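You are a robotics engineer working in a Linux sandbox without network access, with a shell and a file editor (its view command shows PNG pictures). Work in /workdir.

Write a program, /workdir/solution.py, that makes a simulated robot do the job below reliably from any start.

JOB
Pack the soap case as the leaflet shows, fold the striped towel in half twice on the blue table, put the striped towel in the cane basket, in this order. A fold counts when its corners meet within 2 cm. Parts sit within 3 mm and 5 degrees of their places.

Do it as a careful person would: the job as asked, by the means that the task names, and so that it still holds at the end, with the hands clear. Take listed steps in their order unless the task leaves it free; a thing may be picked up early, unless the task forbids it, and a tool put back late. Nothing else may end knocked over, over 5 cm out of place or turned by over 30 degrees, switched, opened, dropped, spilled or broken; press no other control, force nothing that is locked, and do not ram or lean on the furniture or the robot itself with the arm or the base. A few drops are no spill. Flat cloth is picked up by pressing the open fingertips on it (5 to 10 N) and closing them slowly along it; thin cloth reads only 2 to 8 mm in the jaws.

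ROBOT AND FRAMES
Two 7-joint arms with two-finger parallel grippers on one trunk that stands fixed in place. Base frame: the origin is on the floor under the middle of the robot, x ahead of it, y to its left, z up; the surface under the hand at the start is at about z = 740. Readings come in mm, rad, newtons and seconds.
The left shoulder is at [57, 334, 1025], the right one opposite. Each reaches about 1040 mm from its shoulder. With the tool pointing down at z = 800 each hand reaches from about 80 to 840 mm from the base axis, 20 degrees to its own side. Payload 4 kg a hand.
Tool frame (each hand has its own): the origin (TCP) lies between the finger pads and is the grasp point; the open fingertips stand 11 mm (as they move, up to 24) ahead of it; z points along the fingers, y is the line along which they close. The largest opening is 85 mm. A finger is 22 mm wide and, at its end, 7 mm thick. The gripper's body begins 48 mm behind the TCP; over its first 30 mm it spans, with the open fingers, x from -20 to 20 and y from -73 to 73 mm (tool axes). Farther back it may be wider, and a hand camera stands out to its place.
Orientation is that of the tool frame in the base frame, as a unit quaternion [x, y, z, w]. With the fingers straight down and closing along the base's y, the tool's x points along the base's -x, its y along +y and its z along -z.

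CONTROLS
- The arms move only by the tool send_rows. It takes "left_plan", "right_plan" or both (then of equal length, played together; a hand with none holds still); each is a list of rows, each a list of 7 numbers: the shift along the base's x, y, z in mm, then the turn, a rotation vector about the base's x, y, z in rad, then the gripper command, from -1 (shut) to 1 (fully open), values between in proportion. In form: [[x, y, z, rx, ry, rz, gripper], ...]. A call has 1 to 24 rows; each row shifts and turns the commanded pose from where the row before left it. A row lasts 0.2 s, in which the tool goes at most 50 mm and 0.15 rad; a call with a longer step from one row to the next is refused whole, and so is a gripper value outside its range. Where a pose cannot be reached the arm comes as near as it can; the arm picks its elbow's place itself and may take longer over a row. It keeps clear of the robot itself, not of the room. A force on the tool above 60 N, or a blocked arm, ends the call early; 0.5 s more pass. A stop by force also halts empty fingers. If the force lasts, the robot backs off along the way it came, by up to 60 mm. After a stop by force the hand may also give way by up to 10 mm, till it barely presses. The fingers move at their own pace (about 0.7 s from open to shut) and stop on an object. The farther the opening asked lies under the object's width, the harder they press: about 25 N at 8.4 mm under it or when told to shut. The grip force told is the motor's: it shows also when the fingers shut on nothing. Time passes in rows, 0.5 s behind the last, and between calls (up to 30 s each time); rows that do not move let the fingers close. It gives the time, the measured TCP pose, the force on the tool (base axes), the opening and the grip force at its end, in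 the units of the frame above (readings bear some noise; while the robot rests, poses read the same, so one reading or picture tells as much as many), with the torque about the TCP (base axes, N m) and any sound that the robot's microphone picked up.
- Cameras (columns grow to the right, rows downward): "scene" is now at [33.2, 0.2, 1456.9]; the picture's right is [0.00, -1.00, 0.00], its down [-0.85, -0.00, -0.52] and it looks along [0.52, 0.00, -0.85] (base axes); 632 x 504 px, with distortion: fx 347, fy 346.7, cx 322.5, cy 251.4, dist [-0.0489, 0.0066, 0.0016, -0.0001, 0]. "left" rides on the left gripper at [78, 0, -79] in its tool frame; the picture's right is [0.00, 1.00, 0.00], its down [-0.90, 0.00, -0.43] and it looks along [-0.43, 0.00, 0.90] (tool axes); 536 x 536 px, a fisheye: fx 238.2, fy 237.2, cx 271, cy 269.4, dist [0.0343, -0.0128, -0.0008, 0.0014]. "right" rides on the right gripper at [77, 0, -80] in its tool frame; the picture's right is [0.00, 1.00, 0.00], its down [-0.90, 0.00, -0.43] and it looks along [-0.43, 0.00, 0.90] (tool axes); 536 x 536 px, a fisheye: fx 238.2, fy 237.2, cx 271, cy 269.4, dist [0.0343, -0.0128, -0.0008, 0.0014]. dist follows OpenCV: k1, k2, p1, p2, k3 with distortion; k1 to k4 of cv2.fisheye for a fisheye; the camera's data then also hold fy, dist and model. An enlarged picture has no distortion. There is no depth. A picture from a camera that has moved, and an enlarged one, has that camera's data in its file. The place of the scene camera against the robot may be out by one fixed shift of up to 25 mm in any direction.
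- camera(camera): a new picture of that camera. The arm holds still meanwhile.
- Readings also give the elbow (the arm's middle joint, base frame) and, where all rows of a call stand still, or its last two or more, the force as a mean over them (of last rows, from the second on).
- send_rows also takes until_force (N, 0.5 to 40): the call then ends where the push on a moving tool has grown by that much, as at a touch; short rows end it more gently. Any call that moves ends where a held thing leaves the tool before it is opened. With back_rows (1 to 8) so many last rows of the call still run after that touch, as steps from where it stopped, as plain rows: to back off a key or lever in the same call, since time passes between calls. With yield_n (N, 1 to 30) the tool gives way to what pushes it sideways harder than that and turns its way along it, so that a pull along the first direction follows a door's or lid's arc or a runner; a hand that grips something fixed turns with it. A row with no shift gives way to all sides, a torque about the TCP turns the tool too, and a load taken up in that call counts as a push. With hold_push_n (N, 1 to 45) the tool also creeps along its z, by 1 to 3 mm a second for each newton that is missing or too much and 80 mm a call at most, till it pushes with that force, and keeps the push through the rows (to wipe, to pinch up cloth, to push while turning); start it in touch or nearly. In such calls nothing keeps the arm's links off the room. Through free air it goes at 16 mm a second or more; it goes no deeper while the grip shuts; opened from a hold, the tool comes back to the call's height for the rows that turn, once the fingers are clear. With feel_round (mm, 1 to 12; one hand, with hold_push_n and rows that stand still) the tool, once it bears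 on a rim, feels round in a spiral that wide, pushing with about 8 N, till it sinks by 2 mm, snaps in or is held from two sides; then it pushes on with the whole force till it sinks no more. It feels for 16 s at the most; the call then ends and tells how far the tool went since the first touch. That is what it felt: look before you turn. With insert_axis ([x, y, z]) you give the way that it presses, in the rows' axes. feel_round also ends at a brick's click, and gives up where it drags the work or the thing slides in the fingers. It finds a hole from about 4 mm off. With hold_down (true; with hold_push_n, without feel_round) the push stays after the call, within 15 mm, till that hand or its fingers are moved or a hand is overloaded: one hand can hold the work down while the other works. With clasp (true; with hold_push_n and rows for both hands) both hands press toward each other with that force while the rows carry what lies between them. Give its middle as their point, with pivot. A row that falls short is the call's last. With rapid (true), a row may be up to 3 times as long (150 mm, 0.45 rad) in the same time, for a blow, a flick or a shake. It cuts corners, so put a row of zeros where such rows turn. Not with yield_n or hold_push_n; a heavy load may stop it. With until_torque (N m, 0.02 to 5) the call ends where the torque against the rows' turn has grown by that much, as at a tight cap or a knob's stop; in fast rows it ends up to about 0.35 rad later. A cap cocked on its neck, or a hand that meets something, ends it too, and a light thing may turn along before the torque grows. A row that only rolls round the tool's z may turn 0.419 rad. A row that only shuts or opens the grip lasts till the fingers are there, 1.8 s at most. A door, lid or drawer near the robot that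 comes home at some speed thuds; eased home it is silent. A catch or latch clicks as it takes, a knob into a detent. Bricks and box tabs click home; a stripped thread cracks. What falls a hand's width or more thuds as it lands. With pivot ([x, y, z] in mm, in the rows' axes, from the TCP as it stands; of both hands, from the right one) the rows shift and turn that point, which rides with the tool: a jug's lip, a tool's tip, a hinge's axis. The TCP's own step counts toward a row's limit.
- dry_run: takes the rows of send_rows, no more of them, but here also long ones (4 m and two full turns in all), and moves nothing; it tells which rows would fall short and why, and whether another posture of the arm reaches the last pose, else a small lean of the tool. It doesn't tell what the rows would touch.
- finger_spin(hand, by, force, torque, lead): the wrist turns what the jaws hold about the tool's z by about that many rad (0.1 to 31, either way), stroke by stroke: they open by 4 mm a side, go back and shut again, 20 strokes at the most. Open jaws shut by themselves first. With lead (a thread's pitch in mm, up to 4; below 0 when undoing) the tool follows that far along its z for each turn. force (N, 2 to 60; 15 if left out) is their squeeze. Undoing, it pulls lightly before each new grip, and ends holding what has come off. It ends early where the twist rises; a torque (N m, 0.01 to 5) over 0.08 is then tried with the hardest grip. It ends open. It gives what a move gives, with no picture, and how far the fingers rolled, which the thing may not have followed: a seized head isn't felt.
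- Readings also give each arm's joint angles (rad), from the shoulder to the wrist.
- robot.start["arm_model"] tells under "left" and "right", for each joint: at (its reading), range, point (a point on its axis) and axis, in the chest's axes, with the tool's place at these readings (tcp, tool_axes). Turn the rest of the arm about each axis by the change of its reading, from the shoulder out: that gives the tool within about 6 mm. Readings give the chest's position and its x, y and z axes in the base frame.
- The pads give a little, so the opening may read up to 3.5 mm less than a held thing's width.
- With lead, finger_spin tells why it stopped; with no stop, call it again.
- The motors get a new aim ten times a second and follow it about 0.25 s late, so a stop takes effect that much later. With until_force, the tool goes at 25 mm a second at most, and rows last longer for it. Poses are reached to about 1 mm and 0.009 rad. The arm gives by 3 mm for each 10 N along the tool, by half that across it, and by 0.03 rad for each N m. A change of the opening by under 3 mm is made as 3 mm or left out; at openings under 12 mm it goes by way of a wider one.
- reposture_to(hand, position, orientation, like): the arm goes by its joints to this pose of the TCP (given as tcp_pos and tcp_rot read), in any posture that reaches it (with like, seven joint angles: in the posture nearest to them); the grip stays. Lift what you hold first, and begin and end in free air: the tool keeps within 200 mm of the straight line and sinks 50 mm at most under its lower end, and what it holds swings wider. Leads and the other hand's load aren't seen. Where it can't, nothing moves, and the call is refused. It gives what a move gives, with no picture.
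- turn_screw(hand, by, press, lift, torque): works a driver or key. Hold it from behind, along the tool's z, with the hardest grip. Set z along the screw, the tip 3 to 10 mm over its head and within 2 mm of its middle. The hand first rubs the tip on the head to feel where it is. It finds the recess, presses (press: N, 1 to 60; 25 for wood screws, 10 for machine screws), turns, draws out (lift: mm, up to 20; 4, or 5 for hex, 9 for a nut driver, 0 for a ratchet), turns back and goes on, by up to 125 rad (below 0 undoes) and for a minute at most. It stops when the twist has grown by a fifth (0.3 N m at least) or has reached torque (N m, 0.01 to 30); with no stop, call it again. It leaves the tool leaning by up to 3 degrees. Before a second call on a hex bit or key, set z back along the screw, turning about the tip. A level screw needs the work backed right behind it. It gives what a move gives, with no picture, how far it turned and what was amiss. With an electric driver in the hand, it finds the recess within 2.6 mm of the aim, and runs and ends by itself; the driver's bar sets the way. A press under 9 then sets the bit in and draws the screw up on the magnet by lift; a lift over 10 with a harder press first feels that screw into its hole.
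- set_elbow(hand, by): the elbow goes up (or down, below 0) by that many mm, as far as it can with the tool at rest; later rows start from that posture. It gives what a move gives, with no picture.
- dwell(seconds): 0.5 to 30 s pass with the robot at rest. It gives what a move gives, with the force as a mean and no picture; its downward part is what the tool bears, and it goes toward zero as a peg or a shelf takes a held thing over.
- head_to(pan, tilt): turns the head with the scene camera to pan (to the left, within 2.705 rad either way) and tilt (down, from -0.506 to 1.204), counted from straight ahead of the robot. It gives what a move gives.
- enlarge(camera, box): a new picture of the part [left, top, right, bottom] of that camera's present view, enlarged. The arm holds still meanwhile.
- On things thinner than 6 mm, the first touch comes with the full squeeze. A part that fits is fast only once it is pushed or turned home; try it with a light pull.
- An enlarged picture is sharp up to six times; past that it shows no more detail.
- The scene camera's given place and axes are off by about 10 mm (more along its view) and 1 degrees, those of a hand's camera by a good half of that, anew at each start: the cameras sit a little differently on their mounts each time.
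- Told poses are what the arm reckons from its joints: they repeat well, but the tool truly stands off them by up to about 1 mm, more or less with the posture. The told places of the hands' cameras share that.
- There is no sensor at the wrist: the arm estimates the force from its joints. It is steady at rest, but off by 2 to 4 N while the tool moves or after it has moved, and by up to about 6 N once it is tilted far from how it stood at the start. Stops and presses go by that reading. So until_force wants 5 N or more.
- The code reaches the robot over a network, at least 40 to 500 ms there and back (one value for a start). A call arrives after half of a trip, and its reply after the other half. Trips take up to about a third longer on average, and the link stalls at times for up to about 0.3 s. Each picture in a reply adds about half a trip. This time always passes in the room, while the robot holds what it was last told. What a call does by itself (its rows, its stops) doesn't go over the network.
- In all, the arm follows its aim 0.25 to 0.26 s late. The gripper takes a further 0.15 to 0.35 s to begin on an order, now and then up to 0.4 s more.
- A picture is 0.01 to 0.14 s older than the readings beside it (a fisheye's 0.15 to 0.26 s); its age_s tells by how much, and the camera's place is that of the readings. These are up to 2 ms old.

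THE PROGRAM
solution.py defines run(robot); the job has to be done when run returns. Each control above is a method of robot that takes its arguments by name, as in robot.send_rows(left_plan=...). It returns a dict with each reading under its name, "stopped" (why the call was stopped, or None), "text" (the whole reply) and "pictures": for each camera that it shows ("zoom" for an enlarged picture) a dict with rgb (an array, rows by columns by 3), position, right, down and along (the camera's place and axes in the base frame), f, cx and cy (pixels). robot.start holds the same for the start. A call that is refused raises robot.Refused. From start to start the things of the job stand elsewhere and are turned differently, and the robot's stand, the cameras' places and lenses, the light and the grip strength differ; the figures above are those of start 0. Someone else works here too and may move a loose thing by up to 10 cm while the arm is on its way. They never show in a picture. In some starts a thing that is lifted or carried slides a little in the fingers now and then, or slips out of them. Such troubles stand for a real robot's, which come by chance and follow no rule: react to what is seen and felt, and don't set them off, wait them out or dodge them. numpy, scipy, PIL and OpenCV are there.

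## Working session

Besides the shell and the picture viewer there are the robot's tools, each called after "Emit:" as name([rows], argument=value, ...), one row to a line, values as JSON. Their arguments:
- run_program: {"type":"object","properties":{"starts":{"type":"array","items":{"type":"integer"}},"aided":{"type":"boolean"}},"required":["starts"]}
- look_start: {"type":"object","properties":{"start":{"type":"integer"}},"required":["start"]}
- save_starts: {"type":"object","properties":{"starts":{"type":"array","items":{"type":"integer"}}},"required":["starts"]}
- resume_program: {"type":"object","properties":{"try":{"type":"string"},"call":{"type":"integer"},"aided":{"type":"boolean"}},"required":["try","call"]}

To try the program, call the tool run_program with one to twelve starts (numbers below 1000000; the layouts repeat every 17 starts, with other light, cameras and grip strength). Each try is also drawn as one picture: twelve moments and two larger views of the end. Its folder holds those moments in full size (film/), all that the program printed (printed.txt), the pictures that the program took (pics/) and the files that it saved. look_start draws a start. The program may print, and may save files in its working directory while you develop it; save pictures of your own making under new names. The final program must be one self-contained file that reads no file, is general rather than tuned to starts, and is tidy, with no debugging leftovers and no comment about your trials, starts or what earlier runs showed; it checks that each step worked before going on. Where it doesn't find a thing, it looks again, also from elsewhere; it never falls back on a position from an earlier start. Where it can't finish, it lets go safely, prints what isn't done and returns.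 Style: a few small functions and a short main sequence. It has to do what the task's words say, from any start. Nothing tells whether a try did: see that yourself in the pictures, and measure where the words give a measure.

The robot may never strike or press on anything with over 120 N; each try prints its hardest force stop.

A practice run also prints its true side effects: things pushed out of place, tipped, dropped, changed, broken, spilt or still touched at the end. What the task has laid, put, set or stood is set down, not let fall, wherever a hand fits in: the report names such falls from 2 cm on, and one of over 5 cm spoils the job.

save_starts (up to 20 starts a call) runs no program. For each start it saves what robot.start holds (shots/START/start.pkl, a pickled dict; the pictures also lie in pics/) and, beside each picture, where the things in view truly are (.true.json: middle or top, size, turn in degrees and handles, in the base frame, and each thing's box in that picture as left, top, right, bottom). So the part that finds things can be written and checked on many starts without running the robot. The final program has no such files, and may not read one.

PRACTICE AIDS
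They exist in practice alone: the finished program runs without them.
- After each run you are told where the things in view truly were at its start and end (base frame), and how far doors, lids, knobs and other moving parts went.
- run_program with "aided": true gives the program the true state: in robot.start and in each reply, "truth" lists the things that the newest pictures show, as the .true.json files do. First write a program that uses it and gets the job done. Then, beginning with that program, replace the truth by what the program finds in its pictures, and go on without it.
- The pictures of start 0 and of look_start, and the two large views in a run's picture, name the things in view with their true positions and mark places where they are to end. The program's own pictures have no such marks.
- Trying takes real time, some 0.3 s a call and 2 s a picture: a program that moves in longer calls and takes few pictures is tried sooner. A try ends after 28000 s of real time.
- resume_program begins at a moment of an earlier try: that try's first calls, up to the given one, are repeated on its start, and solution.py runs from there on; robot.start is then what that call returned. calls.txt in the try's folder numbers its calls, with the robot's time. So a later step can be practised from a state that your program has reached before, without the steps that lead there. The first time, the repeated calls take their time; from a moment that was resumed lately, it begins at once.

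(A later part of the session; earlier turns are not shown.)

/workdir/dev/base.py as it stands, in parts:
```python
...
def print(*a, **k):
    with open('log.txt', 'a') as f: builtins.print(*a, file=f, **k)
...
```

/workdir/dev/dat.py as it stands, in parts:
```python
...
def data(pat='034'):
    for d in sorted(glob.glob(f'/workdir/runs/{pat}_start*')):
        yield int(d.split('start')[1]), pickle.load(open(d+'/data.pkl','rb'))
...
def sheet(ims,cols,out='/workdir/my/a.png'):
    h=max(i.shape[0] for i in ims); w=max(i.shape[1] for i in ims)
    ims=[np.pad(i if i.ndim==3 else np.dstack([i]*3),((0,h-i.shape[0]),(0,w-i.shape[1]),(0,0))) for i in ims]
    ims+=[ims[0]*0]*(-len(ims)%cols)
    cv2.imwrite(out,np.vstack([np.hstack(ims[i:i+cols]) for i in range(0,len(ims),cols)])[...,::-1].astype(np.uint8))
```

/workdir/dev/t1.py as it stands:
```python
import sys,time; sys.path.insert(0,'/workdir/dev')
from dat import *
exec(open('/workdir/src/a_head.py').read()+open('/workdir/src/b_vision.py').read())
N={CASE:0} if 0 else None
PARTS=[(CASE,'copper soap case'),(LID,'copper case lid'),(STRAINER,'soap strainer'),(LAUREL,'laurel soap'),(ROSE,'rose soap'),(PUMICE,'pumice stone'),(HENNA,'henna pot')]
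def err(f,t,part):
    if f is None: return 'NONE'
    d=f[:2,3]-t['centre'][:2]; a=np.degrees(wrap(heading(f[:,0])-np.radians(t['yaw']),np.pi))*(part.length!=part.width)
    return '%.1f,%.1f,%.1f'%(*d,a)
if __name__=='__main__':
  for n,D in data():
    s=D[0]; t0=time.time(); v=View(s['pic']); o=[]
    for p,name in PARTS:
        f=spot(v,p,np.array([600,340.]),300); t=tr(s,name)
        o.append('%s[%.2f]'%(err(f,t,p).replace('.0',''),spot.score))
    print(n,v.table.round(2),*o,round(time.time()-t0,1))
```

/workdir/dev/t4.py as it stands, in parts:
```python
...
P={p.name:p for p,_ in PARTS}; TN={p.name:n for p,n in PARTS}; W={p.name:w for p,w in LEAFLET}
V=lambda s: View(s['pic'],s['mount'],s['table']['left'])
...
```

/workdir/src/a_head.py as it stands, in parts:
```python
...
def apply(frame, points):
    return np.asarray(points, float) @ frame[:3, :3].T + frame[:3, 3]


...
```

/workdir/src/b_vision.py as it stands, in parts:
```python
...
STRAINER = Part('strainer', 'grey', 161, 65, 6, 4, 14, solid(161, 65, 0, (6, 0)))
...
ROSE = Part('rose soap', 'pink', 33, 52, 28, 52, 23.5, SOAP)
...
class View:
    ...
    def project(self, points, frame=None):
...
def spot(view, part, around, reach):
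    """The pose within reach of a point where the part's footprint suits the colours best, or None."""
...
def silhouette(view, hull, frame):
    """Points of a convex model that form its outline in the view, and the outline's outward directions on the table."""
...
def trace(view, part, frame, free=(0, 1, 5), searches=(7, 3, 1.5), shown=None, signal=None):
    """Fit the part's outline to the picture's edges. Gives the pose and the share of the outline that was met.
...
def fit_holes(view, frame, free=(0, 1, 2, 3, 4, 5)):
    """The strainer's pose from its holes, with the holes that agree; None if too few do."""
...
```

Emit:
run_program(starts=[714,715,716,717,719,720,721,722], aided=true)

```text
start 714: the program ran to its end; ended at 112 s after 39 calls; force stops 0; side effects: none; picture: runs/036_start714/film.png
truly, at the start (base frame, mm): copper soap case middle [551.0, 253.0, 756.0], turned -86.0 degrees; soap strainer middle [434.0, 226.0, 761.0], turned -87.0 degrees; laurel soap middle [609.0, 496.0, 757.0], turned 88.0 degrees; rose soap middle [688.0, 474.0, 757.0], turned 161.0 degrees; pumice stone middle [716.0, 380.0, 757.0], turned -65.0 degrees; henna pot middle [366.0, 207.0, 757.0], turned 81.0 degrees; copper case lid middle [733.0, 247.0, 769.0], turned -90.0 degrees; striped towel middle [547.0, -65.0, 741.0], its own corners [[410.0, 145.0, 748.0], [401.0, -255.0, 741.0], [678.0, -270.0, 741.0], [686.0, 131.0, 741.0]], 100% lying open; blue table top [700.0, -20.0, 740.0], turned -90.0 degrees; hamam basket top [604.0, -418.0, 745.0], turned -89.0 degrees
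truly, at the end (base frame, mm): copper soap case middle [551.0, 253.0, 756.0], turned -86.0 degrees; soap strainer middle [434.0, 226.0, 761.0], turned -87.0 degrees; laurel soap middle [609.0, 496.0, 757.0], turned 88.0 degrees; henna pot middle [366.0, 207.0, 757.0], turned 81.0 degrees; striped towel middle [547.0, -65.0, 741.0], its own corners [[410.0, 145.0, 748.0], [401.0, -255.0, 741.0], [678.0, -270.0, 741.0], [686.0, 131.0, 741.0]], 100% lying open; blue table top [700.0, -20.0, 740.0], turned -90.0 degrees; hamam basket top [604.0, -418.0, 745.0], turned -89.0 degrees; cane basket middle [604.0, -418.0, 760.0], turned -89.0 degrees

start 715: the program ran to its end; ended at 145 s after 46 calls; force stops 0; side effects: none; picture: runs/036_start715/film.png
truly, at the start (base frame, mm): copper soap case middle [564.0, 273.0, 756.0], turned -94.0 degrees; soap strainer middle [435.0, 306.0, 761.0], turned -103.0 degrees; laurel soap middle [773.0, 286.0, 757.0], turned 14.0 degrees; rose soap middle [566.0, 430.0, 757.0], turned -101.0 degrees; pumice stone middle [734.0, 440.0, 757.0], turned 49.0 degrees; henna pot middle [675.0, 502.0, 757.0], turned -1.0 degrees; copper case lid middle [678.0, 273.0, 769.0], turned -85.0 degrees; striped towel middle [596.0, -67.0, 741.0], its own corners [[427.0, 121.0, 741.0], [480.0, -276.0, 741.0], [756.0, -250.0, 741.0], [703.0, 147.0, 741.0]], 100% lying open; blue table top [700.0, -20.0, 740.0], turned -90.0 degrees; hamam basket top [542.0, -417.0, 745.0], turned -85.0 degrees
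truly, at the end (base frame, mm): copper soap case middle [564.0, 273.0, 756.0], turned -94.0 degrees; soap strainer middle [435.0, 306.0, 761.0], turned -103.0 degrees; copper case lid middle [678.0, 273.0, 769.0], turned -85.0 degrees; striped towel middle [596.0, -67.0, 741.0], its own corners [[427.0, 121.0, 741.0], [480.0, -276.0, 741.0], [756.0, -250.0, 741.0], [703.0, 147.0, 741.0]], 100% lying open; blue table top [700.0, -20.0, 740.0], turned -90.0 degrees; hamam basket top [542.0, -417.0, 745.0], turned -85.0 degrees; cane basket middle [542.0, -417.0, 760.0], turned -85.0 degrees

start 716: the program ran to its end; ended at 285 s after 158 calls; force stops 0; side effects: none; picture: runs/036_start716/film.png
truly, at the start (base frame, mm): copper soap case middle [592.0, 217.0, 756.0], turned -88.0 degrees; soap strainer middle [460.0, 210.0, 761.0], turned -83.0 degrees; laurel soap middle [662.0, 383.0, 757.0], turned -109.0 degrees; rose soap middle [531.0, 425.0, 757.0], turned -54.0 degrees; pumice stone middle [444.0, 364.0, 757.0], turned 18.0 degrees; henna pot middle [701.0, 440.0, 757.0], turned 90.0 degrees; copper case lid middle [752.0, 269.0, 769.0], turned -87.0 degrees; striped towel middle [599.0, -119.0, 741.0], its own corners [[448.0, 84.0, 741.0], [464.0, -317.0, 741.0], [742.0, -316.0, 741.0], [725.0, 85.0, 741.0]], 100% lying open; blue table top [750.0, -70.0, 740.0], turned -90.0 degrees; hamam basket top [655.0, -466.0, 745.0], turned -81.0 degrees
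truly, at the end (base frame, mm): copper soap case middle [592.0, 217.0, 756.0], turned -88.0 degrees; soap strainer middle [593.0, 217.0, 765.0], turned -88.0 degrees; laurel soap middle [591.0, 278.0, 767.0], turned -88.0 degrees; rose soap middle [592.0, 238.0, 767.0], turned -88.0 degrees; pumice stone middle [593.0, 193.0, 767.0], turned 7.0 degrees; henna pot middle [594.0, 154.0, 767.0], turned 126.0 degrees; copper case lid middle [593.0, 216.0, 791.0], turned -88.0 degrees; striped towel middle [599.0, -119.0, 741.0], its own corners [[448.0, 84.0, 741.0], [464.0, -317.0, 741.0], [742.0, -316.0, 741.0], [725.0, 85.0, 741.0]], 100% lying open; blue table top [750.0, -70.0, 740.0], turned -90.0 degrees; hamam basket top [655.0, -466.0, 745.0], turned -81.0 degrees; leaflet middle [944.0, 236.0, 873.0], turned -97.0 degrees; cane basket middle [655.0, -466.0, 760.0], turned -81.0 degrees
Trying again: the rose soap has slipped out.

start 717: the program ran to its end; ended at 72 s after 27 calls; force stops 0; side effects: none; picture: runs/036_start717/film.png
truly, at the start (base frame, mm): copper soap case middle [598.0, 331.0, 756.0], turned -93.0 degrees; soap strainer middle [463.0, 303.0, 761.0], turned 115.0 degrees; laurel soap middle [531.0, 466.0, 757.0], turned -72.0 degrees; rose soap middle [514.0, 555.0, 757.0], turned -40.0 degrees; pumice stone middle [610.0, 552.0, 757.0], turned 90.0 degrees; henna pot middle [444.0, 484.0, 757.0], turned 111.0 degrees; copper case lid middle [746.0, 337.0, 769.0], turned -100.0 degrees; striped towel middle [653.0, -6.0, 741.0], its own corners [[502.0, 197.0, 741.0], [518.0, -204.0, 741.0], [796.0, -203.0, 741.0], [779.0, 197.0, 741.0]], 100% lying open; blue table top [750.0, 30.0, 740.0], turned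 -90.0 degrees; hamam basket top [573.0, -345.0, 745.0], turned -84.0 degrees
truly, at the end (base frame, mm): copper soap case middle [598.0, 331.0, 756.0], turned -93.0 degrees; soap strainer middle [463.0, 303.0, 761.0], turned 115.0 degrees; laurel soap middle [531.0, 466.0, 757.0], turned -72.0 degrees; rose soap middle [514.0, 555.0, 757.0], turned -40.0 degrees; pumice stone middle [610.0, 552.0, 757.0], turned 90.0 degrees; henna pot middle [444.0, 484.0, 757.0], turned 111.0 degrees; copper case lid middle [746.0, 337.0, 769.0], turned -100.0 degrees; striped towel middle [653.0, -6.0, 741.0], its own corners [[502.0, 197.0, 741.0], [518.0, -204.0, 741.0], [796.0, -203.0, 741.0], [779.0, 197.0, 741.0]], 100% lying open; hamam basket top [573.0, -345.0, 745.0], turned -84.0 degrees; cane basket middle [573.0, -345.0, 760.0], turned -84.0 degrees; leaflet middle [922.0, 396.0, 873.0], turned -91.0 degrees

start 719: the program ran to its end; ended at 191 s after 124 calls; force stops 0; side effects: none; picture: runs/036_start719/film.png
truly, at the start (base frame, mm): copper soap case middle [550.0, 194.0, 756.0], turned 87.0 degrees; soap strainer middle [416.0, 240.0, 761.0], turned -97.0 degrees; laurel soap middle [443.0, 425.0, 757.0], turned -107.0 degrees; rose soap middle [628.0, 340.0, 757.0], turned -164.0 degrees; pumice stone middle [716.0, 350.0, 757.0], turned -43.0 degrees; henna pot middle [512.0, 373.0, 757.0], turned 172.0 degrees; copper case lid middle [685.0, 169.0, 769.0], turned -70.0 degrees; striped towel middle [536.0, -146.0, 741.0], its own corners [[374.0, 48.0, 741.0], [412.0, -351.0, 741.0], [689.0, -335.0, 741.0], [649.0, 63.0, 741.0]], 100% lying open; blue table top [700.0, -120.0, 740.0], turned -90.0 degrees; hamam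 basket top [624.0, -521.0, 745.0], turned -67.0 degrees
truly, at the end (base frame, mm): copper soap case middle [556.0, 193.0, 756.0], turned 87.0 degrees; soap strainer middle [555.0, 193.0, 765.0], turned -92.0 degrees; laurel soap middle [559.0, 255.0, 767.0], turned -93.0 degrees; rose soap middle [557.0, 214.0, 767.0], turned -92.0 degrees; pumice stone middle [549.0, 168.0, 767.0], turned -15.0 degrees; henna pot middle [512.0, 373.0, 757.0], turned 172.0 degrees; copper case lid middle [685.0, 169.0, 769.0], turned -70.0 degrees; striped towel middle [536.0, -146.0, 741.0], its own corners [[374.0, 48.0, 741.0], [412.0, -351.0, 741.0], [689.0, -335.0, 741.0], [649.0, 63.0, 741.0]], 100% lying open; blue table top [700.0, -120.0, 740.0], turned -90.0 degrees; hamam basket top [624.0, -521.0, 745.0], turned -67.0 degrees; cane basket middle [624.0, -521.0, 760.0], turned -67.0 degrees; leaflet middle [906.0, 73.0, 873.0], turned -97.0 degrees
Trying again: the fingers met something on the way to the pumice stone.
Trying again: the fingers met something on the way to the pumice stone.
Trying again: the fingers met something on the way to the pumice stone.
Trying again: the fingers met something on the way to the pumice stone.

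start 720: the program ran to its end; ended at 393 s after 204 calls; force stops 0; side effects: none; picture: runs/036_start720/film.png
truly, at the start (base frame, mm): copper soap case middle [564.0, 241.0, 756.0], turned -85.0 degrees; soap strainer middle [410.0, 264.0, 761.0], turned -81.0 degrees; laurel soap middle [720.0, 509.0, 757.0], turned 87.0 degrees; rose soap middle [678.0, 423.0, 757.0], turned 146.0 degrees; pumice stone middle [522.0, 394.0, 757.0], turned 14.0 degrees; henna pot middle [439.0, 457.0, 757.0], turned 161.0 degrees; copper case lid middle [727.0, 264.0, 769.0], turned -77.0 degrees; striped towel middle [563.0, -69.0, 741.0], its own corners [[407.0, 130.0, 741.0], [433.0, -270.0, 741.0], [710.0, -263.0, 741.0], [685.0, 137.0, 741.0]], 100% lying open; blue table top [700.0, -20.0, 740.0], turned -90.0 degrees; hamam basket top [618.0, -430.0, 745.0], turned -64.0 degrees; leaflet middle [920.0, 291.0, 873.0], turned -87.0 degrees
truly, at the end (base frame, mm): copper soap case middle [565.0, 241.0, 756.0], turned -85.0 degrees; soap strainer middle [565.0, 241.0, 765.0], turned -85.0 degrees; rose soap middle [563.0, 263.0, 767.0], turned 95.0 degrees; pumice stone middle [566.0, 216.0, 767.0], turned 6.0 degrees; henna pot middle [570.0, 177.0, 767.0], turned 153.0 degrees; copper case lid middle [565.0, 240.0, 791.0], turned -85.0 degrees; striped towel middle [563.0, -69.0, 741.0], its own corners [[407.0, 130.0, 741.0], [433.0, -270.0, 741.0], [710.0, -263.0, 741.0], [685.0, 137.0, 741.0]], 100% lying open; blue table top [700.0, -20.0, 740.0], turned -90.0 degrees; hamam basket top [618.0, -430.0, 745.0], turned -64.0 degrees; cane basket middle [618.0, -430.0, 760.0], turned -64.0 degrees; leaflet middle [920.0, 291.0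, 873.0], turned -87.0 degrees
Trying again: the rose soap is not to be seen.
Trying again: the rose soap is not to be seen.
Trying again: the henna pot does not go in.

start 721: the program ran to its end; ended at 74 s after 27 calls; force stops 0; side effects: none; picture: runs/036_start721/film.png
truly, at the start (base frame, mm): copper soap case middle [597.0, 359.0, 756.0], turned -86.0 degrees; soap strainer middle [480.0, 360.0, 761.0], turned -109.0 degrees; laurel soap middle [562.0, 544.0, 757.0], turned 179.0 degrees; rose soap middle [734.0, 557.0, 757.0], turned 60.0 degrees; pumice stone middle [446.0, 528.0, 757.0], turned 8.0 degrees; henna pot middle [625.0, 553.0, 757.0], turned -151.0 degrees; copper case lid middle [732.0, 356.0, 769.0], turned -109.0 degrees; striped towel middle [600.0, 1.0, 741.0], its own corners [[441.0, 198.0, 741.0], [473.0, -202.0, 741.0], [750.0, -191.0, 741.0], [718.0, 209.0, 741.0]], 100% lying open; blue table top [750.0, 30.0, 740.0], turned -90.0 degrees; hamam basket top [680.0, -337.0, 745.0], turned -94.0 degrees
truly, at the end (base frame, mm): copper soap case middle [597.0, 359.0, 756.0], turned -86.0 degrees; soap strainer middle [480.0, 360.0, 761.0], turned -109.0 degrees; laurel soap middle [562.0, 544.0, 757.0], turned 179.0 degrees; rose soap middle [734.0, 557.0, 757.0], turned 60.0 degrees; pumice stone middle [446.0, 528.0, 757.0], turned 8.0 degrees; henna pot middle [625.0, 553.0, 757.0], turned -151.0 degrees; copper case lid middle [732.0, 356.0, 769.0], turned -109.0 degrees; striped towel middle [600.0, 1.0, 741.0], its own corners [[441.0, 198.0, 741.0], [473.0, -202.0, 741.0], [750.0, -191.0, 741.0], [718.0, 209.0, 741.0]], 100% lying open; hamam basket top [680.0, -337.0, 745.0], turned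 -94.0 degrees; cane basket middle [680.0, -337.0, 760.0], turned -94.0 degrees; leaflet middle [939.0, 376.0, 873.0], turned -97.0 degrees

start 722: the program ran to its end; ended at 189 s after 112 calls; force stops 0; side effects: none; picture: runs/036_start722/film.png
truly, at the start (base frame, mm): copper soap case middle [539.0, 154.0, 756.0], turned -87.0 degrees; soap strainer middle [435.0, 165.0, 761.0], turned -97.0 degrees; laurel soap middle [749.0, 412.0, 757.0], turned -21.0 degrees; rose soap middle [604.0, 386.0, 757.0], turned 101.0 degrees; pumice stone middle [540.0, 321.0, 757.0], turned -22.0 degrees; henna pot middle [666.0, 335.0, 757.0], turned 7.0 degrees; copper case lid middle [674.0, 178.0, 769.0], turned -83.0 degrees; striped towel middle [560.0, -150.0, 741.0], its own corners [[393.0, 40.0, 741.0], [441.0, -358.0, 741.0], [718.0, -335.0, 741.0], [669.0, 63.0, 741.0]], 100% lying open; blue table top [700.0, -120.0, 740.0], turned -90.0 degrees; hamam basket top [581.0, -533.0, 745.0], turned -73.0 degrees; cane basket middle [581.0, -533.0, 760.0], turned -73.0 degrees
truly, at the end (base frame, mm): copper soap case middle [540.0, 168.0, 756.0], turned -88.0 degrees; soap strainer middle [541.0, 167.0, 765.0], turned -87.0 degrees; laurel soap middle [540.0, 233.0, 767.0], turned -88.0 degrees; rose soap middle [539.0, 200.0, 767.0], turned 92.0 degrees; pumice stone middle [540.0, 321.0, 757.0], turned -22.0 degrees; henna pot middle [666.0, 335.0, 757.0], turned 7.0 degrees; copper case lid middle [674.0, 178.0, 769.0], turned -83.0 degrees; striped towel middle [560.0, -150.0, 741.0], its own corners [[393.0, 40.0, 741.0], [441.0, -358.0, 741.0], [718.0, -335.0, 741.0], [669.0, 63.0, 741.0]], 100% lying open; blue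 table top [700.0, -120.0, 740.0], turned -90.0 degrees; hamam basket top [581.0, -533.0, 745.0], turned -73.0 degrees; cane basket middle [581.0, -533.0, 760.0], turned -73.0 degrees; leaflet middle [882.0, 113.0, 873.0], turned -97.0 degrees
```

```bash
cd /workdir; for d in runs/036_*; do echo == $d; cut -c1-170 $d/log.txt | grep -v '^   grip\|   press\|   xz' | tail -n 22; done
```

```text
== runs/036_start714
 File "solution.py", line 751, in pack_case
    calibrate(rig, known)
    ~~~~~~~~~^^^^^^^^^^^^
  File "solution.py", line 507, in calibrate
    frame, view = locate(rig, known, STRAINER, lambda f: camera_over(f[:3, 3] + shift, height, yaw))
                  ~~~~~~^^^^^^^^^^^^^^^^^^^^^^^^^^^^^^^^^^^^^^^^^^^^^^^^^^^^^^^^^^^^^^^^^^^^^^^^^^^^
  File "solution.py", line 499, in locate
    raise Trouble(f'the {part.name} could not be measured')
<run_path>.Trouble: the strainer could not be measured

== runs/036_start715
 File "solution.py", line 751, in pack_case
    calibrate(rig, known)
    ~~~~~~~~~^^^^^^^^^^^^
  File "solution.py", line 507, in calibrate
    frame, view = locate(rig, known, STRAINER, lambda f: camera_over(f[:3, 3] + shift, height, yaw))
                  ~~~~~~^^^^^^^^^^^^^^^^^^^^^^^^^^^^^^^^^^^^^^^^^^^^^^^^^^^^^^^^^^^^^^^^^^^^^^^^^^^^
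  File "solution.py", line 499, in locate
    raise Trouble(f'the {part.name} could not be measured')
<run_path>.Trouble: the strainer could not be measured

== runs/036_start716
224 case soap case  true[0.5 0.8] moved[-0.1  0.2] 0.05
   in hand [ 1.4  0.  -0. ] [ 0. -0.  0.] 0.79 true [ 0.6 -0.3 -0.4] tilt 0
   down (0, 0) missing 0.2 [-0.6  0.2] [-1.2, -0.7, 2.5] []
    stop stopped in row 4 (left hand): the force on the tool changed by as much
235 case soap case  true[0.7 1. ] moved[0.2 0.1] -0.03
   top 0.66 3.7 0.88
   => pumice stone [-1.1 -1.3  0. ] 0.58 true [24.  -0.8] foot 750 yaw -85 tilt 0
238 pick henna pot  true[-0.5 -0.1]
247 case soap case  true[0.3 0.8] moved[-0.4 -0.2] 0.23
   in hand [ -6.9   0.  -13.5] [0. 0. 0.] 0.46 true [-0.  -0.9  0.2] tilt 0
   down (0, 0) missing 0.1 [ 0.1 -0.4] [1.4, -0.3, 2.5] []
    stop stopped in row 4 (left hand): the force on the tool changed by as much
259 case soap case  true[0.3 0.1] moved[ 0.  -0.7] -0.07
   top 0.8 -7.2 0.96
   => henna pot [-1.4 -0.7  0. ] 0.53 true [63.  -0.4] foot 750 yaw 34 tilt 0
261 pick lid  true[-0.3  0.1]
   case under lid [0.2 0.6] 0.9
   in hand [1. 0. 0.] [ 0.  0. -0.] 0.38 true [ 1.4 -0.2 -0.1] tilt 0
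   down (0, 0) missing 0.1 [0.9 0.4] [0.3, 1.4, -0.9] []
    stop stopped in row 6 (left hand): the force on the tool changed by as much
   => lid [ 0.3  0.4 -0.4] 0.2 true [1. 1.] foot 762 yaw 0 tilt 0
done 282.1
== runs/036_start717
 File "solution.py", line 751, in pack_case
    calibrate(rig, known)
    ~~~~~~~~~^^^^^^^^^^^^
  File "solution.py", line 507, in calibrate
    frame, view = locate(rig, known, STRAINER, lambda f: camera_over(f[:3, 3] + shift, height, yaw))
                  ~~~~~~^^^^^^^^^^^^^^^^^^^^^^^^^^^^^^^^^^^^^^^^^^^^^^^^^^^^^^^^^^^^^^^^^^^^^^^^^^^^
  File "solution.py", line 499, in locate
    raise Trouble(f'the {part.name} could not be measured')
<run_path>.Trouble: the strainer could not be measured

== runs/036_start719
176 case soap case  true[-1.3 -0.1] moved[ 0.1 -0.1] -0.02
   top 0.63 -10.2 0.9
   => pumice stone [ 2.4 -5.6  0. ] 2.03 true [25.3 -5.9] foot 750 yaw 78 tilt 0
TROUBLE the fingers met something on the way to the pumice stone
186 case soap case  true[-1.2  0.1] moved[0.1 0.2] 0.03
188 case soap case  true[-1.2 -0.3] moved[-0.  -0.4] 0.11
   top 0.54 -16.1 0.9
   => pumice stone [ 1.5 -5.6  0. ] 1.93 true [25.3 -6. ] foot 750 yaw 78 tilt 0
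k (most recent call last):
  File "solution.py", line 794, in dev_run
    try: main(Spy(robot))
         ~~~~^^^^^^^^^^^^
  File "solution.py", line 801, in main
    pack_case(rig); log('done', rig.state['time'])
    ~~~~~~~~~^^^^^
  File "solution.py", line 754, in pack_case
    pack(rig, known, part, where)
    ~~~~^^^^^^^^^^^^^^^^^^^^^^^^^
  File "solution.py", line 746, in pack
    raise Trouble(f'the {part.name} is not in its place')
<run_path>.Trouble: the pumice stone is not in its place

== runs/036_start720
   down (-1, 1) missing 5.3 [0.2 0. ] [-1.9, 0.2, 0.1] []
    stop stopped in row 5 (left hand): the force on the tool changed by as much
TROUBLE the henna pot does not go in
339 case soap case  true[0.3 0.3] moved[-0.1 -0.4] 0.07
341 case soap case  true[1.3 0.5] moved[1.  0.3] -0.11
   top 0.55 16.9 0.0
   => henna pot None False true [-225.7 -106.4] foot 740 yaw 66 tilt 0
344 pick henna pot  true[0.2 0.2]
353 case soap case  true[0.5 0.1] moved[-0.8 -0.5] 0.54
   in hand [1.4 0.  4. ] [ 0. -0.  0.] 0.48 true [ 0.5 -0.3  0.4] tilt 0
   down (0, 0) missing 0.1 [-0.3 -0.5] [-1.1, 0.6, 1.7] []
    stop stopped in row 4 (left hand): the force on the tool changed by as much
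366 case soap case  true[-0.2 -0.3] moved[ 0.3 -0.3] -0.32
   top 0.76 -6.7 0.94
   => henna pot [-0.9 -0.7  0. ] 0.39 true [63.2 -0.6] foot 750 yaw 58 tilt 0
368 pick lid  true[0.1 0.1]
   case under lid [-0.   0.7] 1.0
   in hand [-0.5 -0.   0. ] [-0.  0. -0.] 0.7 true [-0.1  0.4  0.4] tilt 0
   down (0, 0) missing 0.1 [0.1 0. ] [-1.7, 0.3, 0.9] []
    stop stopped in row 5 (left hand): the force on the tool changed by as much
   => lid [ 0.1 -0.  -0.4] 0.13 true [ 1.  -0.1] foot 762 yaw 0 tilt 0
done 389.6
== runs/036_start721
 File "solution.py", line 751, in pack_case
    calibrate(rig, known)
    ~~~~~~~~~^^^^^^^^^^^^
  File "solution.py", line 507, in calibrate
    frame, view = locate(rig, known, STRAINER, lambda f: camera_over(f[:3, 3] + shift, height, yaw))
                  ~~~~~~^^^^^^^^^^^^^^^^^^^^^^^^^^^^^^^^^^^^^^^^^^^^^^^^^^^^^^^^^^^^^^^^^^^^^^^^^^^^
  File "solution.py", line 499, in locate
    raise Trouble(f'the {part.name} could not be measured')
<run_path>.Trouble: the strainer could not be measured

== runs/036_start722
   top 0.61 5.5 0.64
   => rose soap [ 3.8 -1.7  0. ] 1.38 true [-31.1  -0.6] foot 750 yaw 0 tilt 0
170 case soap case  true[ 0.4 -0.7] moved[0.5 3.5] -0.26
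   top 0.66 6.8 0.66
   => rose soap [ 3.6 -1.7  0. ] 1.33 true [-32.    0.3] foot 750 yaw 0 tilt 0
185 case soap case  true[ 1.2 -0.8] moved[0.8 4. ] -0.11
   top 0.66 6.5 0.63
   => rose soap [ 3.7 -1.8  0. ] 1.36 true [-32.    0.3] foot 750 yaw 0 tilt 0
back (most recent call last):
  File "solution.py", line 794, in dev_run
    try: main(Spy(robot))
         ~~~~^^^^^^^^^^^^
  File "solution.py", line 801, in main
    pack_case(rig); log('done', rig.state['time'])
    ~~~~~~~~~^^^^^
  File "solution.py", line 754, in pack_case
    pack(rig, known, part, where)
    ~~~~^^^^^^^^^^^^^^^^^^^^^^^^^
  File "solution.py", line 746, in pack
    raise Trouble(f'the {part.name} is not in its place')
<run_path>.Trouble: the rose soap is not in its place
```

```bash
cd /workdir/dev && cat > t9.py <<'E'
from t4 import *
ims=[]
for n,D in data('036'):
    if n not in (714,715,717,721): continue
    for s in D[:9]:
        v=V(s); t=tr(s,'soap strainer'); c=np.array(t['centre'],float)
        f=spot(v,STRAINER,c,30); o=[n,s['tag'][:14],v.table.round(2),round(spot.score,2)]
        if f is not None:
            g,m=trace(v,STRAINER,f); h=fit_holes(v,g,(0,1,5)); o+=[(f[:2,3]-c[:2]).round(),(g[:2,3]-c[:2]).round(),round(m,2),h and len(h[1])]
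        print(*o)
    ims.append(D[-1]['pic']['rgb'] if 'locate' in D[-1]['tag'][:8] else D[-2]['pic']['rgb'])
sheet(ims,2)
E
python3 t9.py
```

```text
714 survey/locate/ [-0.25  0.04] 1.18 [ 2. -2.] [ 1. -4.] 0.51 53
714 locate/calibra [-0.25  0.04] 1.14 [ 0. -8.] [  0. -10.] 0.32 None
714 survey/locate/ [-0.25  0.04] 1.18 [ 2. -2.] [ 1. -4.] 0.51 54
714 locate/calibra [-0.25  0.04] 1.14 [ 0. -8.] [ 1. -9.] 0.34 None
714 survey/locate/ [-0.25  0.04] 1.18 [ 2. -2.] [ 1. -5.] 0.49 56
714 locate/calibra [-0.25  0.04] 1.14 [ 0. -8.] [ -2. -10.] 0.52 None
714 locate/calibra [-0.25  0.04] 1.12 [ 4. -4.] [ 3. -5.] 0.66 None
714 locate/calibra [-0.25  0.04] 1.15 [ 2. -4.] [ 3. -6.] 0.36 None
714 survey/locate/ [-0.25  0.04] 1.18 [ 2. -2.] [ 1. -5.] 0.54 53
715 survey/locate/ [-0.28  0.03] 1.29 [10. -6.] [ 9. -8.] 0.72 70
715 locate/calibra [-0.28  0.03] 1.26 [ 8. -6.] [ 7. -9.] 0.5 27
715 survey/locate/ [-0.28  0.03] 1.29 [10. -6.] [ 9. -6.] 0.69 70
715 locate/calibra [-0.28  0.03] 1.26 [ 8. -6.] [ 8. -5.] 0.49 24
715 survey/locate/ [-0.28  0.03] 1.29 [10. -6.] [ 8. -8.] 0.71 70
715 locate/calibra [-0.28  0.03] 1.25 [ 8. -6.] [ 8. -5.] 0.49 22
715 survey/locate/ [-0.28  0.03] 1.29 [10. -6.] [ 9. -8.] 0.69 70
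715 locate/calibra [-0.28  0.03] 1.26 [ 8. -6.] [ 8. -5.] 0.49 24
715 locate/calibra [-0.28  0.03] 1.26 [-4. 10.] [-4.  5.] 0.49 None
717 survey/locate/ [-0.29  0.04] 1.19 [12.  4.] [10.  6.] 0.51 46
717 locate/calibra [-0.29  0.04] 1.15 [10.  4.] [6. 7.] 0.48 None
717 survey/locate/ [-0.29  0.04] 1.19 [12.  4.] [10.  6.] 0.51 47
717 locate/calibra [-0.29  0.04] 1.15 [10.  4.] [6. 7.] 0.49 None
717 survey/locate/ [-0.29  0.04] 1.19 [12.  6.] [10.  6.] 0.51 47
717 locate/calibra [-0.29  0.04] 1.15 [10.  4.] [6. 7.] 0.49 None
717 survey/locate/ [-0.29  0.04] 1.19 [12.  4.] [12.  2.] 0.48 49
717 locate/calibra [-0.29  0.04] 1.15 [10.  4.] [6. 7.] 0.48 None
717 survey/locate/ [-0.29  0.04] 1.19 [12.  6.] [10.  7.] 0.51 46
721 survey/locate/ [-0.4   0.03] 1.25 [-4. -2.] [-4. -0.] 0.6 70
721 locate/calibra [-0.4   0.03] 1.25 [-2. -2.] [-1. -4.] 0.5 18
721 survey/locate/ [-0.4   0.03] 1.25 [-6. -2.] [-5. -2.] 0.66 70
721 locate/calibra [-0.4   0.03] 1.25 [-2. -2.] [-1. -3.] 0.5 None
721 survey/locate/ [-0.4   0.03] 1.25 [-6. -2.] [-4. -0.] 0.62 70
721 locate/calibra [-0.4   0.03] 1.25 [-2. -2.] [-1. -3.] 0.5 18
721 survey/locate/ [-0.4   0.03] 1.25 [-6. -2.] [-5. -0.] 0.63 70
721 locate/calibra [-0.4   0.03] 1.25 [-2. -2.] [-1. -3.] 0.5 21
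721 survey/locate/ [-0.4   0.03] 1.25 [-6. -2.] [-4. -0.] 0.58 70
```

View /workdir/my/a.png

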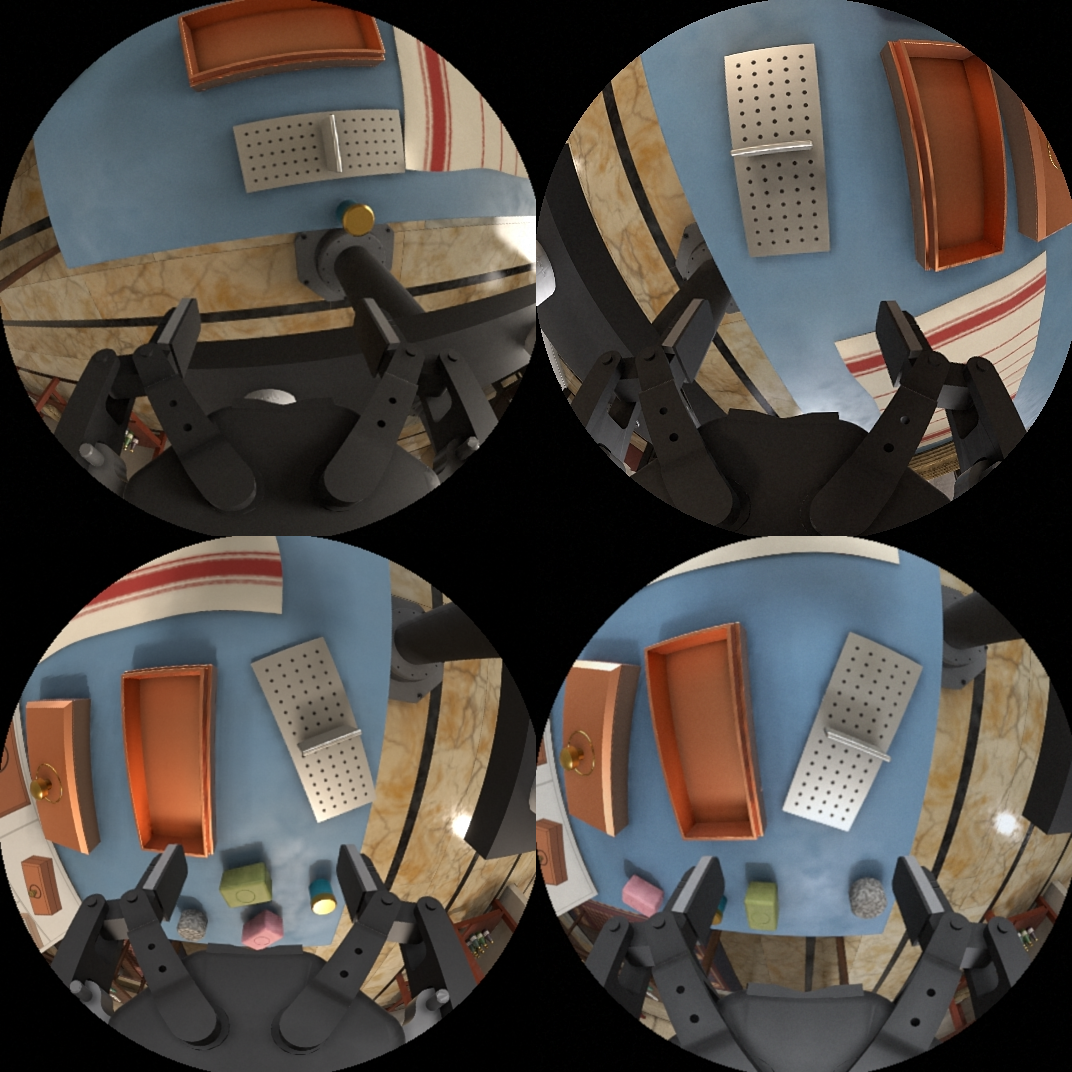

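```bash
cd /workdir && f(){ echo == $1; cut -c1-150 runs/036_start$1/log.txt | grep -v '    stop' | sed -n "/$2/,\$p" | head -n $3; }; f 716 'pick rose' 16; f 719 'pick pumice' 16; f 722 'pick rose' 22; f 720 '=> laurel' 14; f 720 'pick henna' 9
```

```text
== 716
138 pick rose soap  true[-0.6  0.4]
   grip 51.9 30.7 [-0.1 -0.4  0.6]
147 case soap case  true[0.5 1. ] moved[ 0.5 -0. ] 2.01
TROUBLE the rose soap has slipped out
153 case soap case  true[0.6 0.8] moved[ 0.2 -0.2] -0.02
154 case soap case  true[0.5 0.5] moved[-0.1 -0.3] 0.00
   top 0.73 6.1 0.02
   => rose soap None False true [-214.7  -46.6] foot 740 yaw 37 tilt 0
192 pick rose soap  true[ 0.9 -0. ]
   grip 51.9 30.9 [-0.   0.8  0.1]
201 case soap case  true[0.6 0.8] moved[-1.4 -2.2] 2.00
   xz [-0.3 -0.   1.2] 0.71
   in hand [-1.2  0.   0. ] [-0. -0.  0.] 0.68 true [-0.8 -0.2 -0.1] tilt 0
   down (0, 0) missing 0.0 [-0.1 -0.1] [0.2, 0.1, -0.2] []
   press 0.1 []
213 case soap case  true[0.6 0.6] moved[ 0.  -0.2] -0.03
== 719
107 pick pumice stone  true[-0.4  0. ]
   grip 39.0 39.8 [ 0.8  0.1 -0.7]
116 case soap case  true[-1.  -0.6] moved[0.2 0. ] 0.02
   xz [ 0.7 -0.   0.5] 0.69
   in hand [ 0.4 -0.   0. ] [-0. -0. -0.] 0.68 true [-0.8  0.9  0. ] tilt 0
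   down (0, 0) missing 0.1 [-0.9  1.1] [-1.4, -0.6, 4.3] []
   press 0.2 []
127 case soap case  true[-0.2 -0.4] moved[-0.2  0.3] -0.23
   top 0.84 -27.9 0.9
   => pumice stone [-1.2 -2.6  0. ] 0.95 true [25.1 -0.4] foot 750 yaw 80 tilt 0
   grip 39.0 39.2 [-1.3 -0.2  4.8]
141 case soap case  true[-1.4 -0.1] moved[ 5.8 -0.7] 1.25
   top 0.66 -19.5 0.9
   => pumice stone [ 1.6 -5.4  0. ] 1.89 true [25.3 -6. ] foot 750 yaw 78 tilt 0
TROUBLE the fingers met something on the way to the pumice stone
151 case soap case  true[-0.9 -0.5] moved[ 0.4 -0.4] -0.21
== 722
92 pick rose soap  true[ 1.6 -2.9]
   grip 52.5 26.5 [0.5 0.4 1.6]
100 case soap case  true[-0.  -0.9] moved[ 0.2 -0.1] -0.03
   xz [-5.8  0.  -0.9] 0.89
   in hand [0.2 0.  0. ] [-0.  0. -0.] 0.37 true [-5.3 -0.4 -0.1] tilt 0
   down (0, 0) missing 0.2 [ 0.6 -0.4] [-1.3, -0.6, 1.8] []
   press 0.1 []
111 case soap case  true[ 0.4 -0.4] moved[0.4 0.5] 0.05
   top 0.71 7.1 0.87
   => rose soap [ 3.5 -1.5  0. ] 1.27 true [-26.    0.3] foot 750 yaw 1 tilt 0
   grip 52.0 26.5 [ 0.  -0.3 -0. ]
126 case soap case  true[ 0.1 -0.6] moved[-0.3 -0.2] -0.05
   top 0.66 6.7 0.73
   => rose soap [ 3.6 -1.4  0. ] 1.28 true [-30.    0.5] foot 750 yaw 0 tilt 0
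   grip 52.0 26.6 [0.6 0.6 0.5]
140 case soap case  true[ 0.6 -1. ] moved[0.5 2.6] -0.14
   top 0.66 7.2 0.65
   => rose soap [ 3.5 -1.6  0. ] 1.29 true [-31.    0.5] foot 750 yaw 0 tilt 0
   grip 52.0 27.0 [ 0.5 -0.2  0.4]
154 case soap case  true[ 0.9 -1.2] moved[0.4 3.8] -0.08
   top 0.61 5.5 0.64
   => rose soap [ 3.8 -1.7  0. ] 1.38 true [-31.1  -0.6] foot 750 yaw 0 tilt 0
== 720
   => laurel soap [-0.2  0.4  0. ] 0.16 true [-62.2   0.3] foot 750 yaw 0 tilt 0
TROUBLE the rose soap is not to be seen
136 case soap case  true[0.1 0.3] moved[-3.9 -2.7] -1.13
138 case soap case  true[0.3 0.7] moved[0.3 0.3] 0.00
   top 0.66 6.9 0.03
   => rose soap None False true [-218.7  106.9] foot 740 yaw 50 tilt 0
TROUBLE the rose soap is not to be seen
170 case soap case  true[0.5 0.6] moved[-3.5 -2.4] -1.13
172 case soap case  true[0.2 0.5] moved[-0.3 -0.1] -0.01
   top 0.64 7.0 0.02
   => rose soap None False true [-218.7  106.9] foot 740 yaw 50 tilt 0
214 pick rose soap  true[ 4.6 -3.3]
   grip 52.1 41.6 [0.2 0.5 0.1]
225 case soap case  true[0.4 0.5] moved[-1.6 -0.5] -1.16
== 720
277 pick henna pot  true[0.2 0.5]
   grip 29.2 41.8 [-0.1  0.4  0.9]
287 case soap case  true[0.4 0.6] moved[-0.3  0.1] 0.10
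   xz [2.5 0.  5.3] 0.51
   in hand [2.5 0.  5.3] [ 0.  0. -0.] 0.51 true [ 1.  -0.6  0.4] tilt 0
   down (0, 0) missing 5.2 [ 0.6 -0.4] [-1.3, 1.4, -0.7] []
   down (1, 0) missing 5.2 [-0.  -0.9] [-1.6, 1.4, -0.5] []
   down (-1, 0) missing 5.2 [-0.1  0.2] [-1.0, -0.1, 0.7] []
   down (0, 1) missing 5.3 [ 0.5 -0.4] [-1.0, 1.4, 0.8] []
```

```bash
cd /workdir/dev && cat > t10.py <<'E'
from t4 import *
ims=[]
for n,D in data('036'):
    for s in D:
        for tag,name,f in s['notes']:
            if tag=='inhand' and name not in('strainer','lid'):
                v=V(s); p=P[name]; c=v.project(apply(f,(0,0,17))).round().astype(int); k=3
                im=cv2.resize(np.uint8(v.rgb[c[1]-75:c[1]+65,c[0]-80:c[0]+80]),None,fx=2,fy=2,interpolation=cv2.INTER_CUBIC)
                pts,_=silhouette(v,p.hull,f)
                for q in ((v.project(apply(f,pts))-(c-(80,75))+.5)*2-.5)[::3]: cv2.circle(im,tuple(int(round(x)) for x in q),0,(255,255,0),-1)
                cv2.putText(im,str(n),(2,14),0,.5,(255,255,255)); ims.append(im)
sheet(ims,5)
E
python3 t10.py
```

```text
(no output)
```

View /workdir/my/a.png

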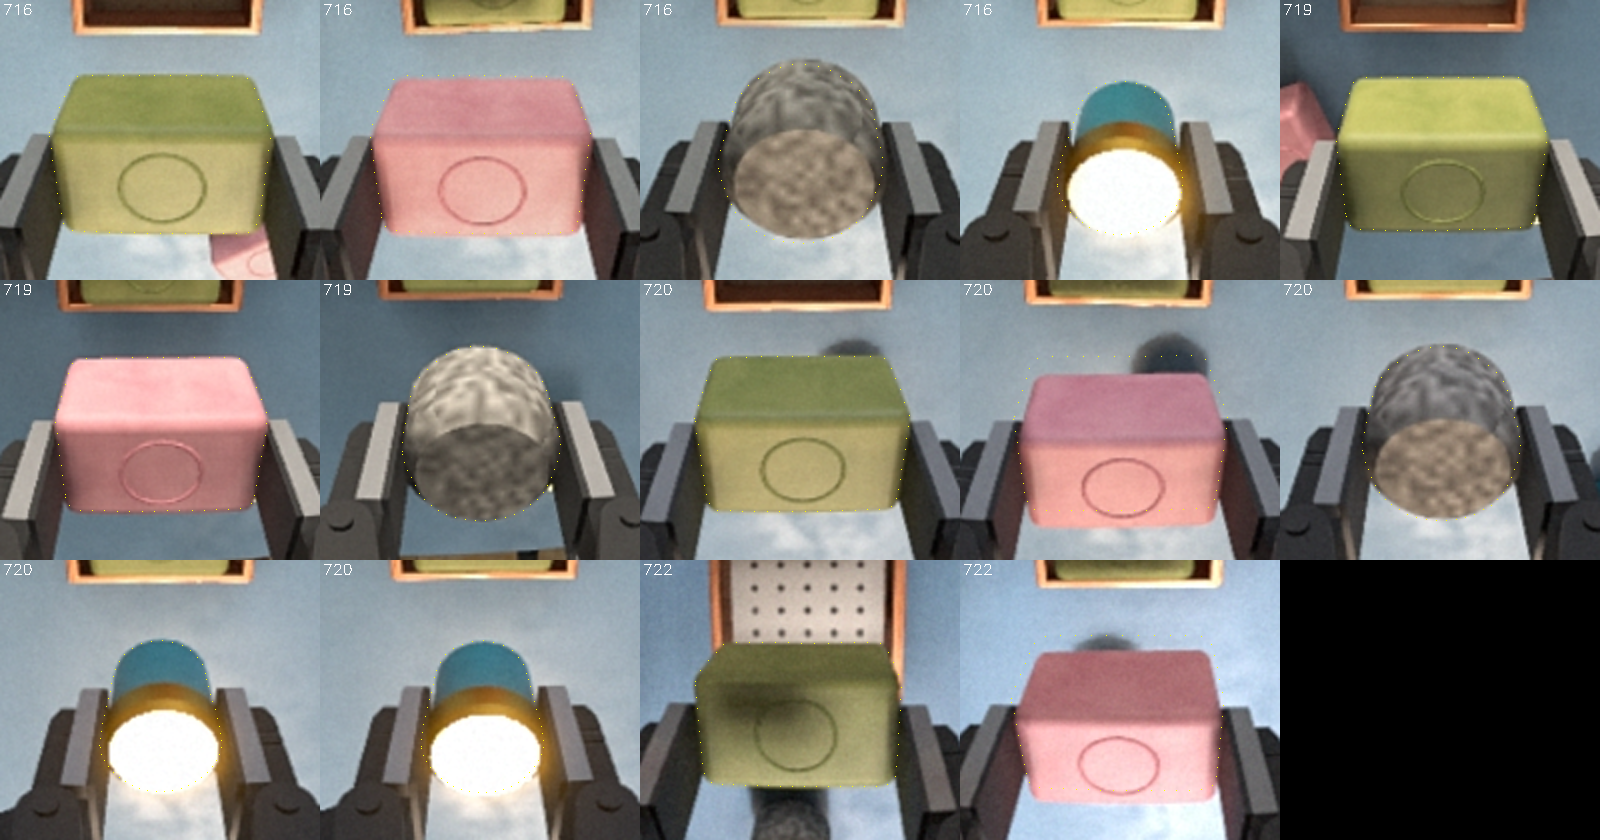

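```bash
cd /workdir/dev && cat > t11.py <<'E'
from t4 import *
ims=[]
for n,D in data('036'):
    if n not in (720,722,716): continue
    for i,s in enumerate(D):
        for tag,name,f in s['notes']:
            if tag=='pick' and name=='rose soap':
                v=V(s); p=P[name]; im=np.uint8(v.rgb).copy()
                pts,_=silhouette(v,p.hull,f)
                for q in v.project(apply(f,pts))[::3]: cv2.circle(im,tuple(int(round(x)) for x in q),0,(255,255,0),-1)
                cv2.putText(im,str(n),(2,14),0,.5,(255,255,255)); 
                if n!=716 or len(ims)==0 and 0: ims.append(im)
                print(n,i,tr(s,name))
    for i,s in enumerate(D):
        if s['tag'].startswith('survey') and n!=722:
            t=tr(s,'rose soap'); v=V(s); f=spot(v,ROSE,np.array(t['centre'],float),30); print(n,i,round(spot.score,2),t['centre'],t['tilt'],t['yaw'],v.table.round(2))
            if (n,len(ims)) in ((720,3),(716,0),(716,1)) and i>8: ims.append(np.uint8(v.rgb))
sheet(ims,3)
E
python3 t11.py
```

```text
716 20 {'name': 'rose soap', 'centre': [531.0, 425.0, 757.0], 'size': [33.0, 52.0, 34.0], 'yaw': -54.0, 'tilt': 0, 'foot_top_z': [740.0, 774.0]}
716 31 {'name': 'rose soap', 'centre': [538.0, 430.0, 757.0], 'size': [33.0, 52.0, 34.0], 'yaw': -51.0, 'tilt': 0, 'foot_top_z': [740.0, 774.0]}
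716 0 0.75 [531.0, 425.0, 757.0] 0 -54.0 [-0.19  0.04]
716 4 0.75 [531.0, 425.0, 757.0] 0 -54.0 [-0.19  0.04]
716 12 0.75 [531.0, 425.0, 757.0] 0 -54.0 [-0.19  0.04]
716 13 0.75 [531.0, 425.0, 757.0] 0 -54.0 [-0.19  0.04]
716 14 0.88 [531.0, 425.0, 757.0] 0 -54.0 [-0.19  0.04]
716 16 0.75 [531.0, 425.0, 757.0] 0 -54.0 [-0.19  0.04]
716 17 0.75 [531.0, 425.0, 757.0] 0 -54.0 [-0.19  0.04]
716 18 0.92 [531.0, 425.0, 757.0] 0 -54.0 [-0.19  0.04]
716 25 0.75 [538.0, 430.0, 757.0] 0 -51.0 [-0.19  0.04]
716 26 0.75 [538.0, 430.0, 757.0] 0 -51.0 [-0.19  0.04]
716 27 0.87 [538.0, 430.0, 757.0] 0 -51.0 [-0.19  0.04]
716 30 0.91 [538.0, 430.0, 757.0] 0 -51.0 [-0.19  0.04]
720 33 {'name': 'rose soap', 'centre': [652.0, 468.0, 757.0], 'size': [33.0, 52.0, 34.0], 'yaw': 145.0, 'tilt': 0, 'foot_top_z': [740.0, 774.0]}
720 0 0.75 [678.0, 423.0, 757.0] 0 146.0 [-0.23  0.03]
720 4 0.75 [678.0, 423.0, 757.0] 0 146.0 [-0.23  0.03]
720 12 0.81 [678.0, 423.0, 757.0] 0 146.0 [-0.23  0.03]
720 14 0.75 [652.0, 468.0, 757.0] 0 145.0 [-0.23  0.03]
720 15 0.75 [652.0, 468.0, 757.0] 0 145.0 [-0.23  0.03]
720 16 0.75 [652.0, 468.0, 757.0] 0 145.0 [-0.23  0.03]
720 17 0.75 [652.0, 468.0, 757.0] 0 145.0 [-0.23  0.03]
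720 20 0.75 [652.0, 468.0, 757.0] 0 145.0 [-0.23  0.03]
720 21 0.75 [652.0, 468.0, 757.0] 0 145.0 [-0.23  0.03]
720 22 0.75 [652.0, 468.0, 757.0] 0 145.0 [-0.23  0.03]
720 23 0.75 [652.0, 468.0, 757.0] 0 145.0 [-0.23  0.03]
720 26 0.75 [652.0, 468.0, 757.0] 0 145.0 [-0.23  0.03]
720 27 1.23 [652.0, 468.0, 757.0] 0 145.0 [-0.23  0.03]
720 29 0.78 [652.0, 468.0, 757.0] 0 145.0 [-0.23  0.03]
720 32 0.83 [652.0, 468.0, 757.0] 0 145.0 [-0.23  0.03]
722 12 {'name': 'rose soap', 'centre': [604.0, 386.0, 757.0], 'size': [33.0, 52.0, 34.0], 'yaw': 101.0, 'tilt': 0, 'foot_top_z': [740.0, 774.0]}
```

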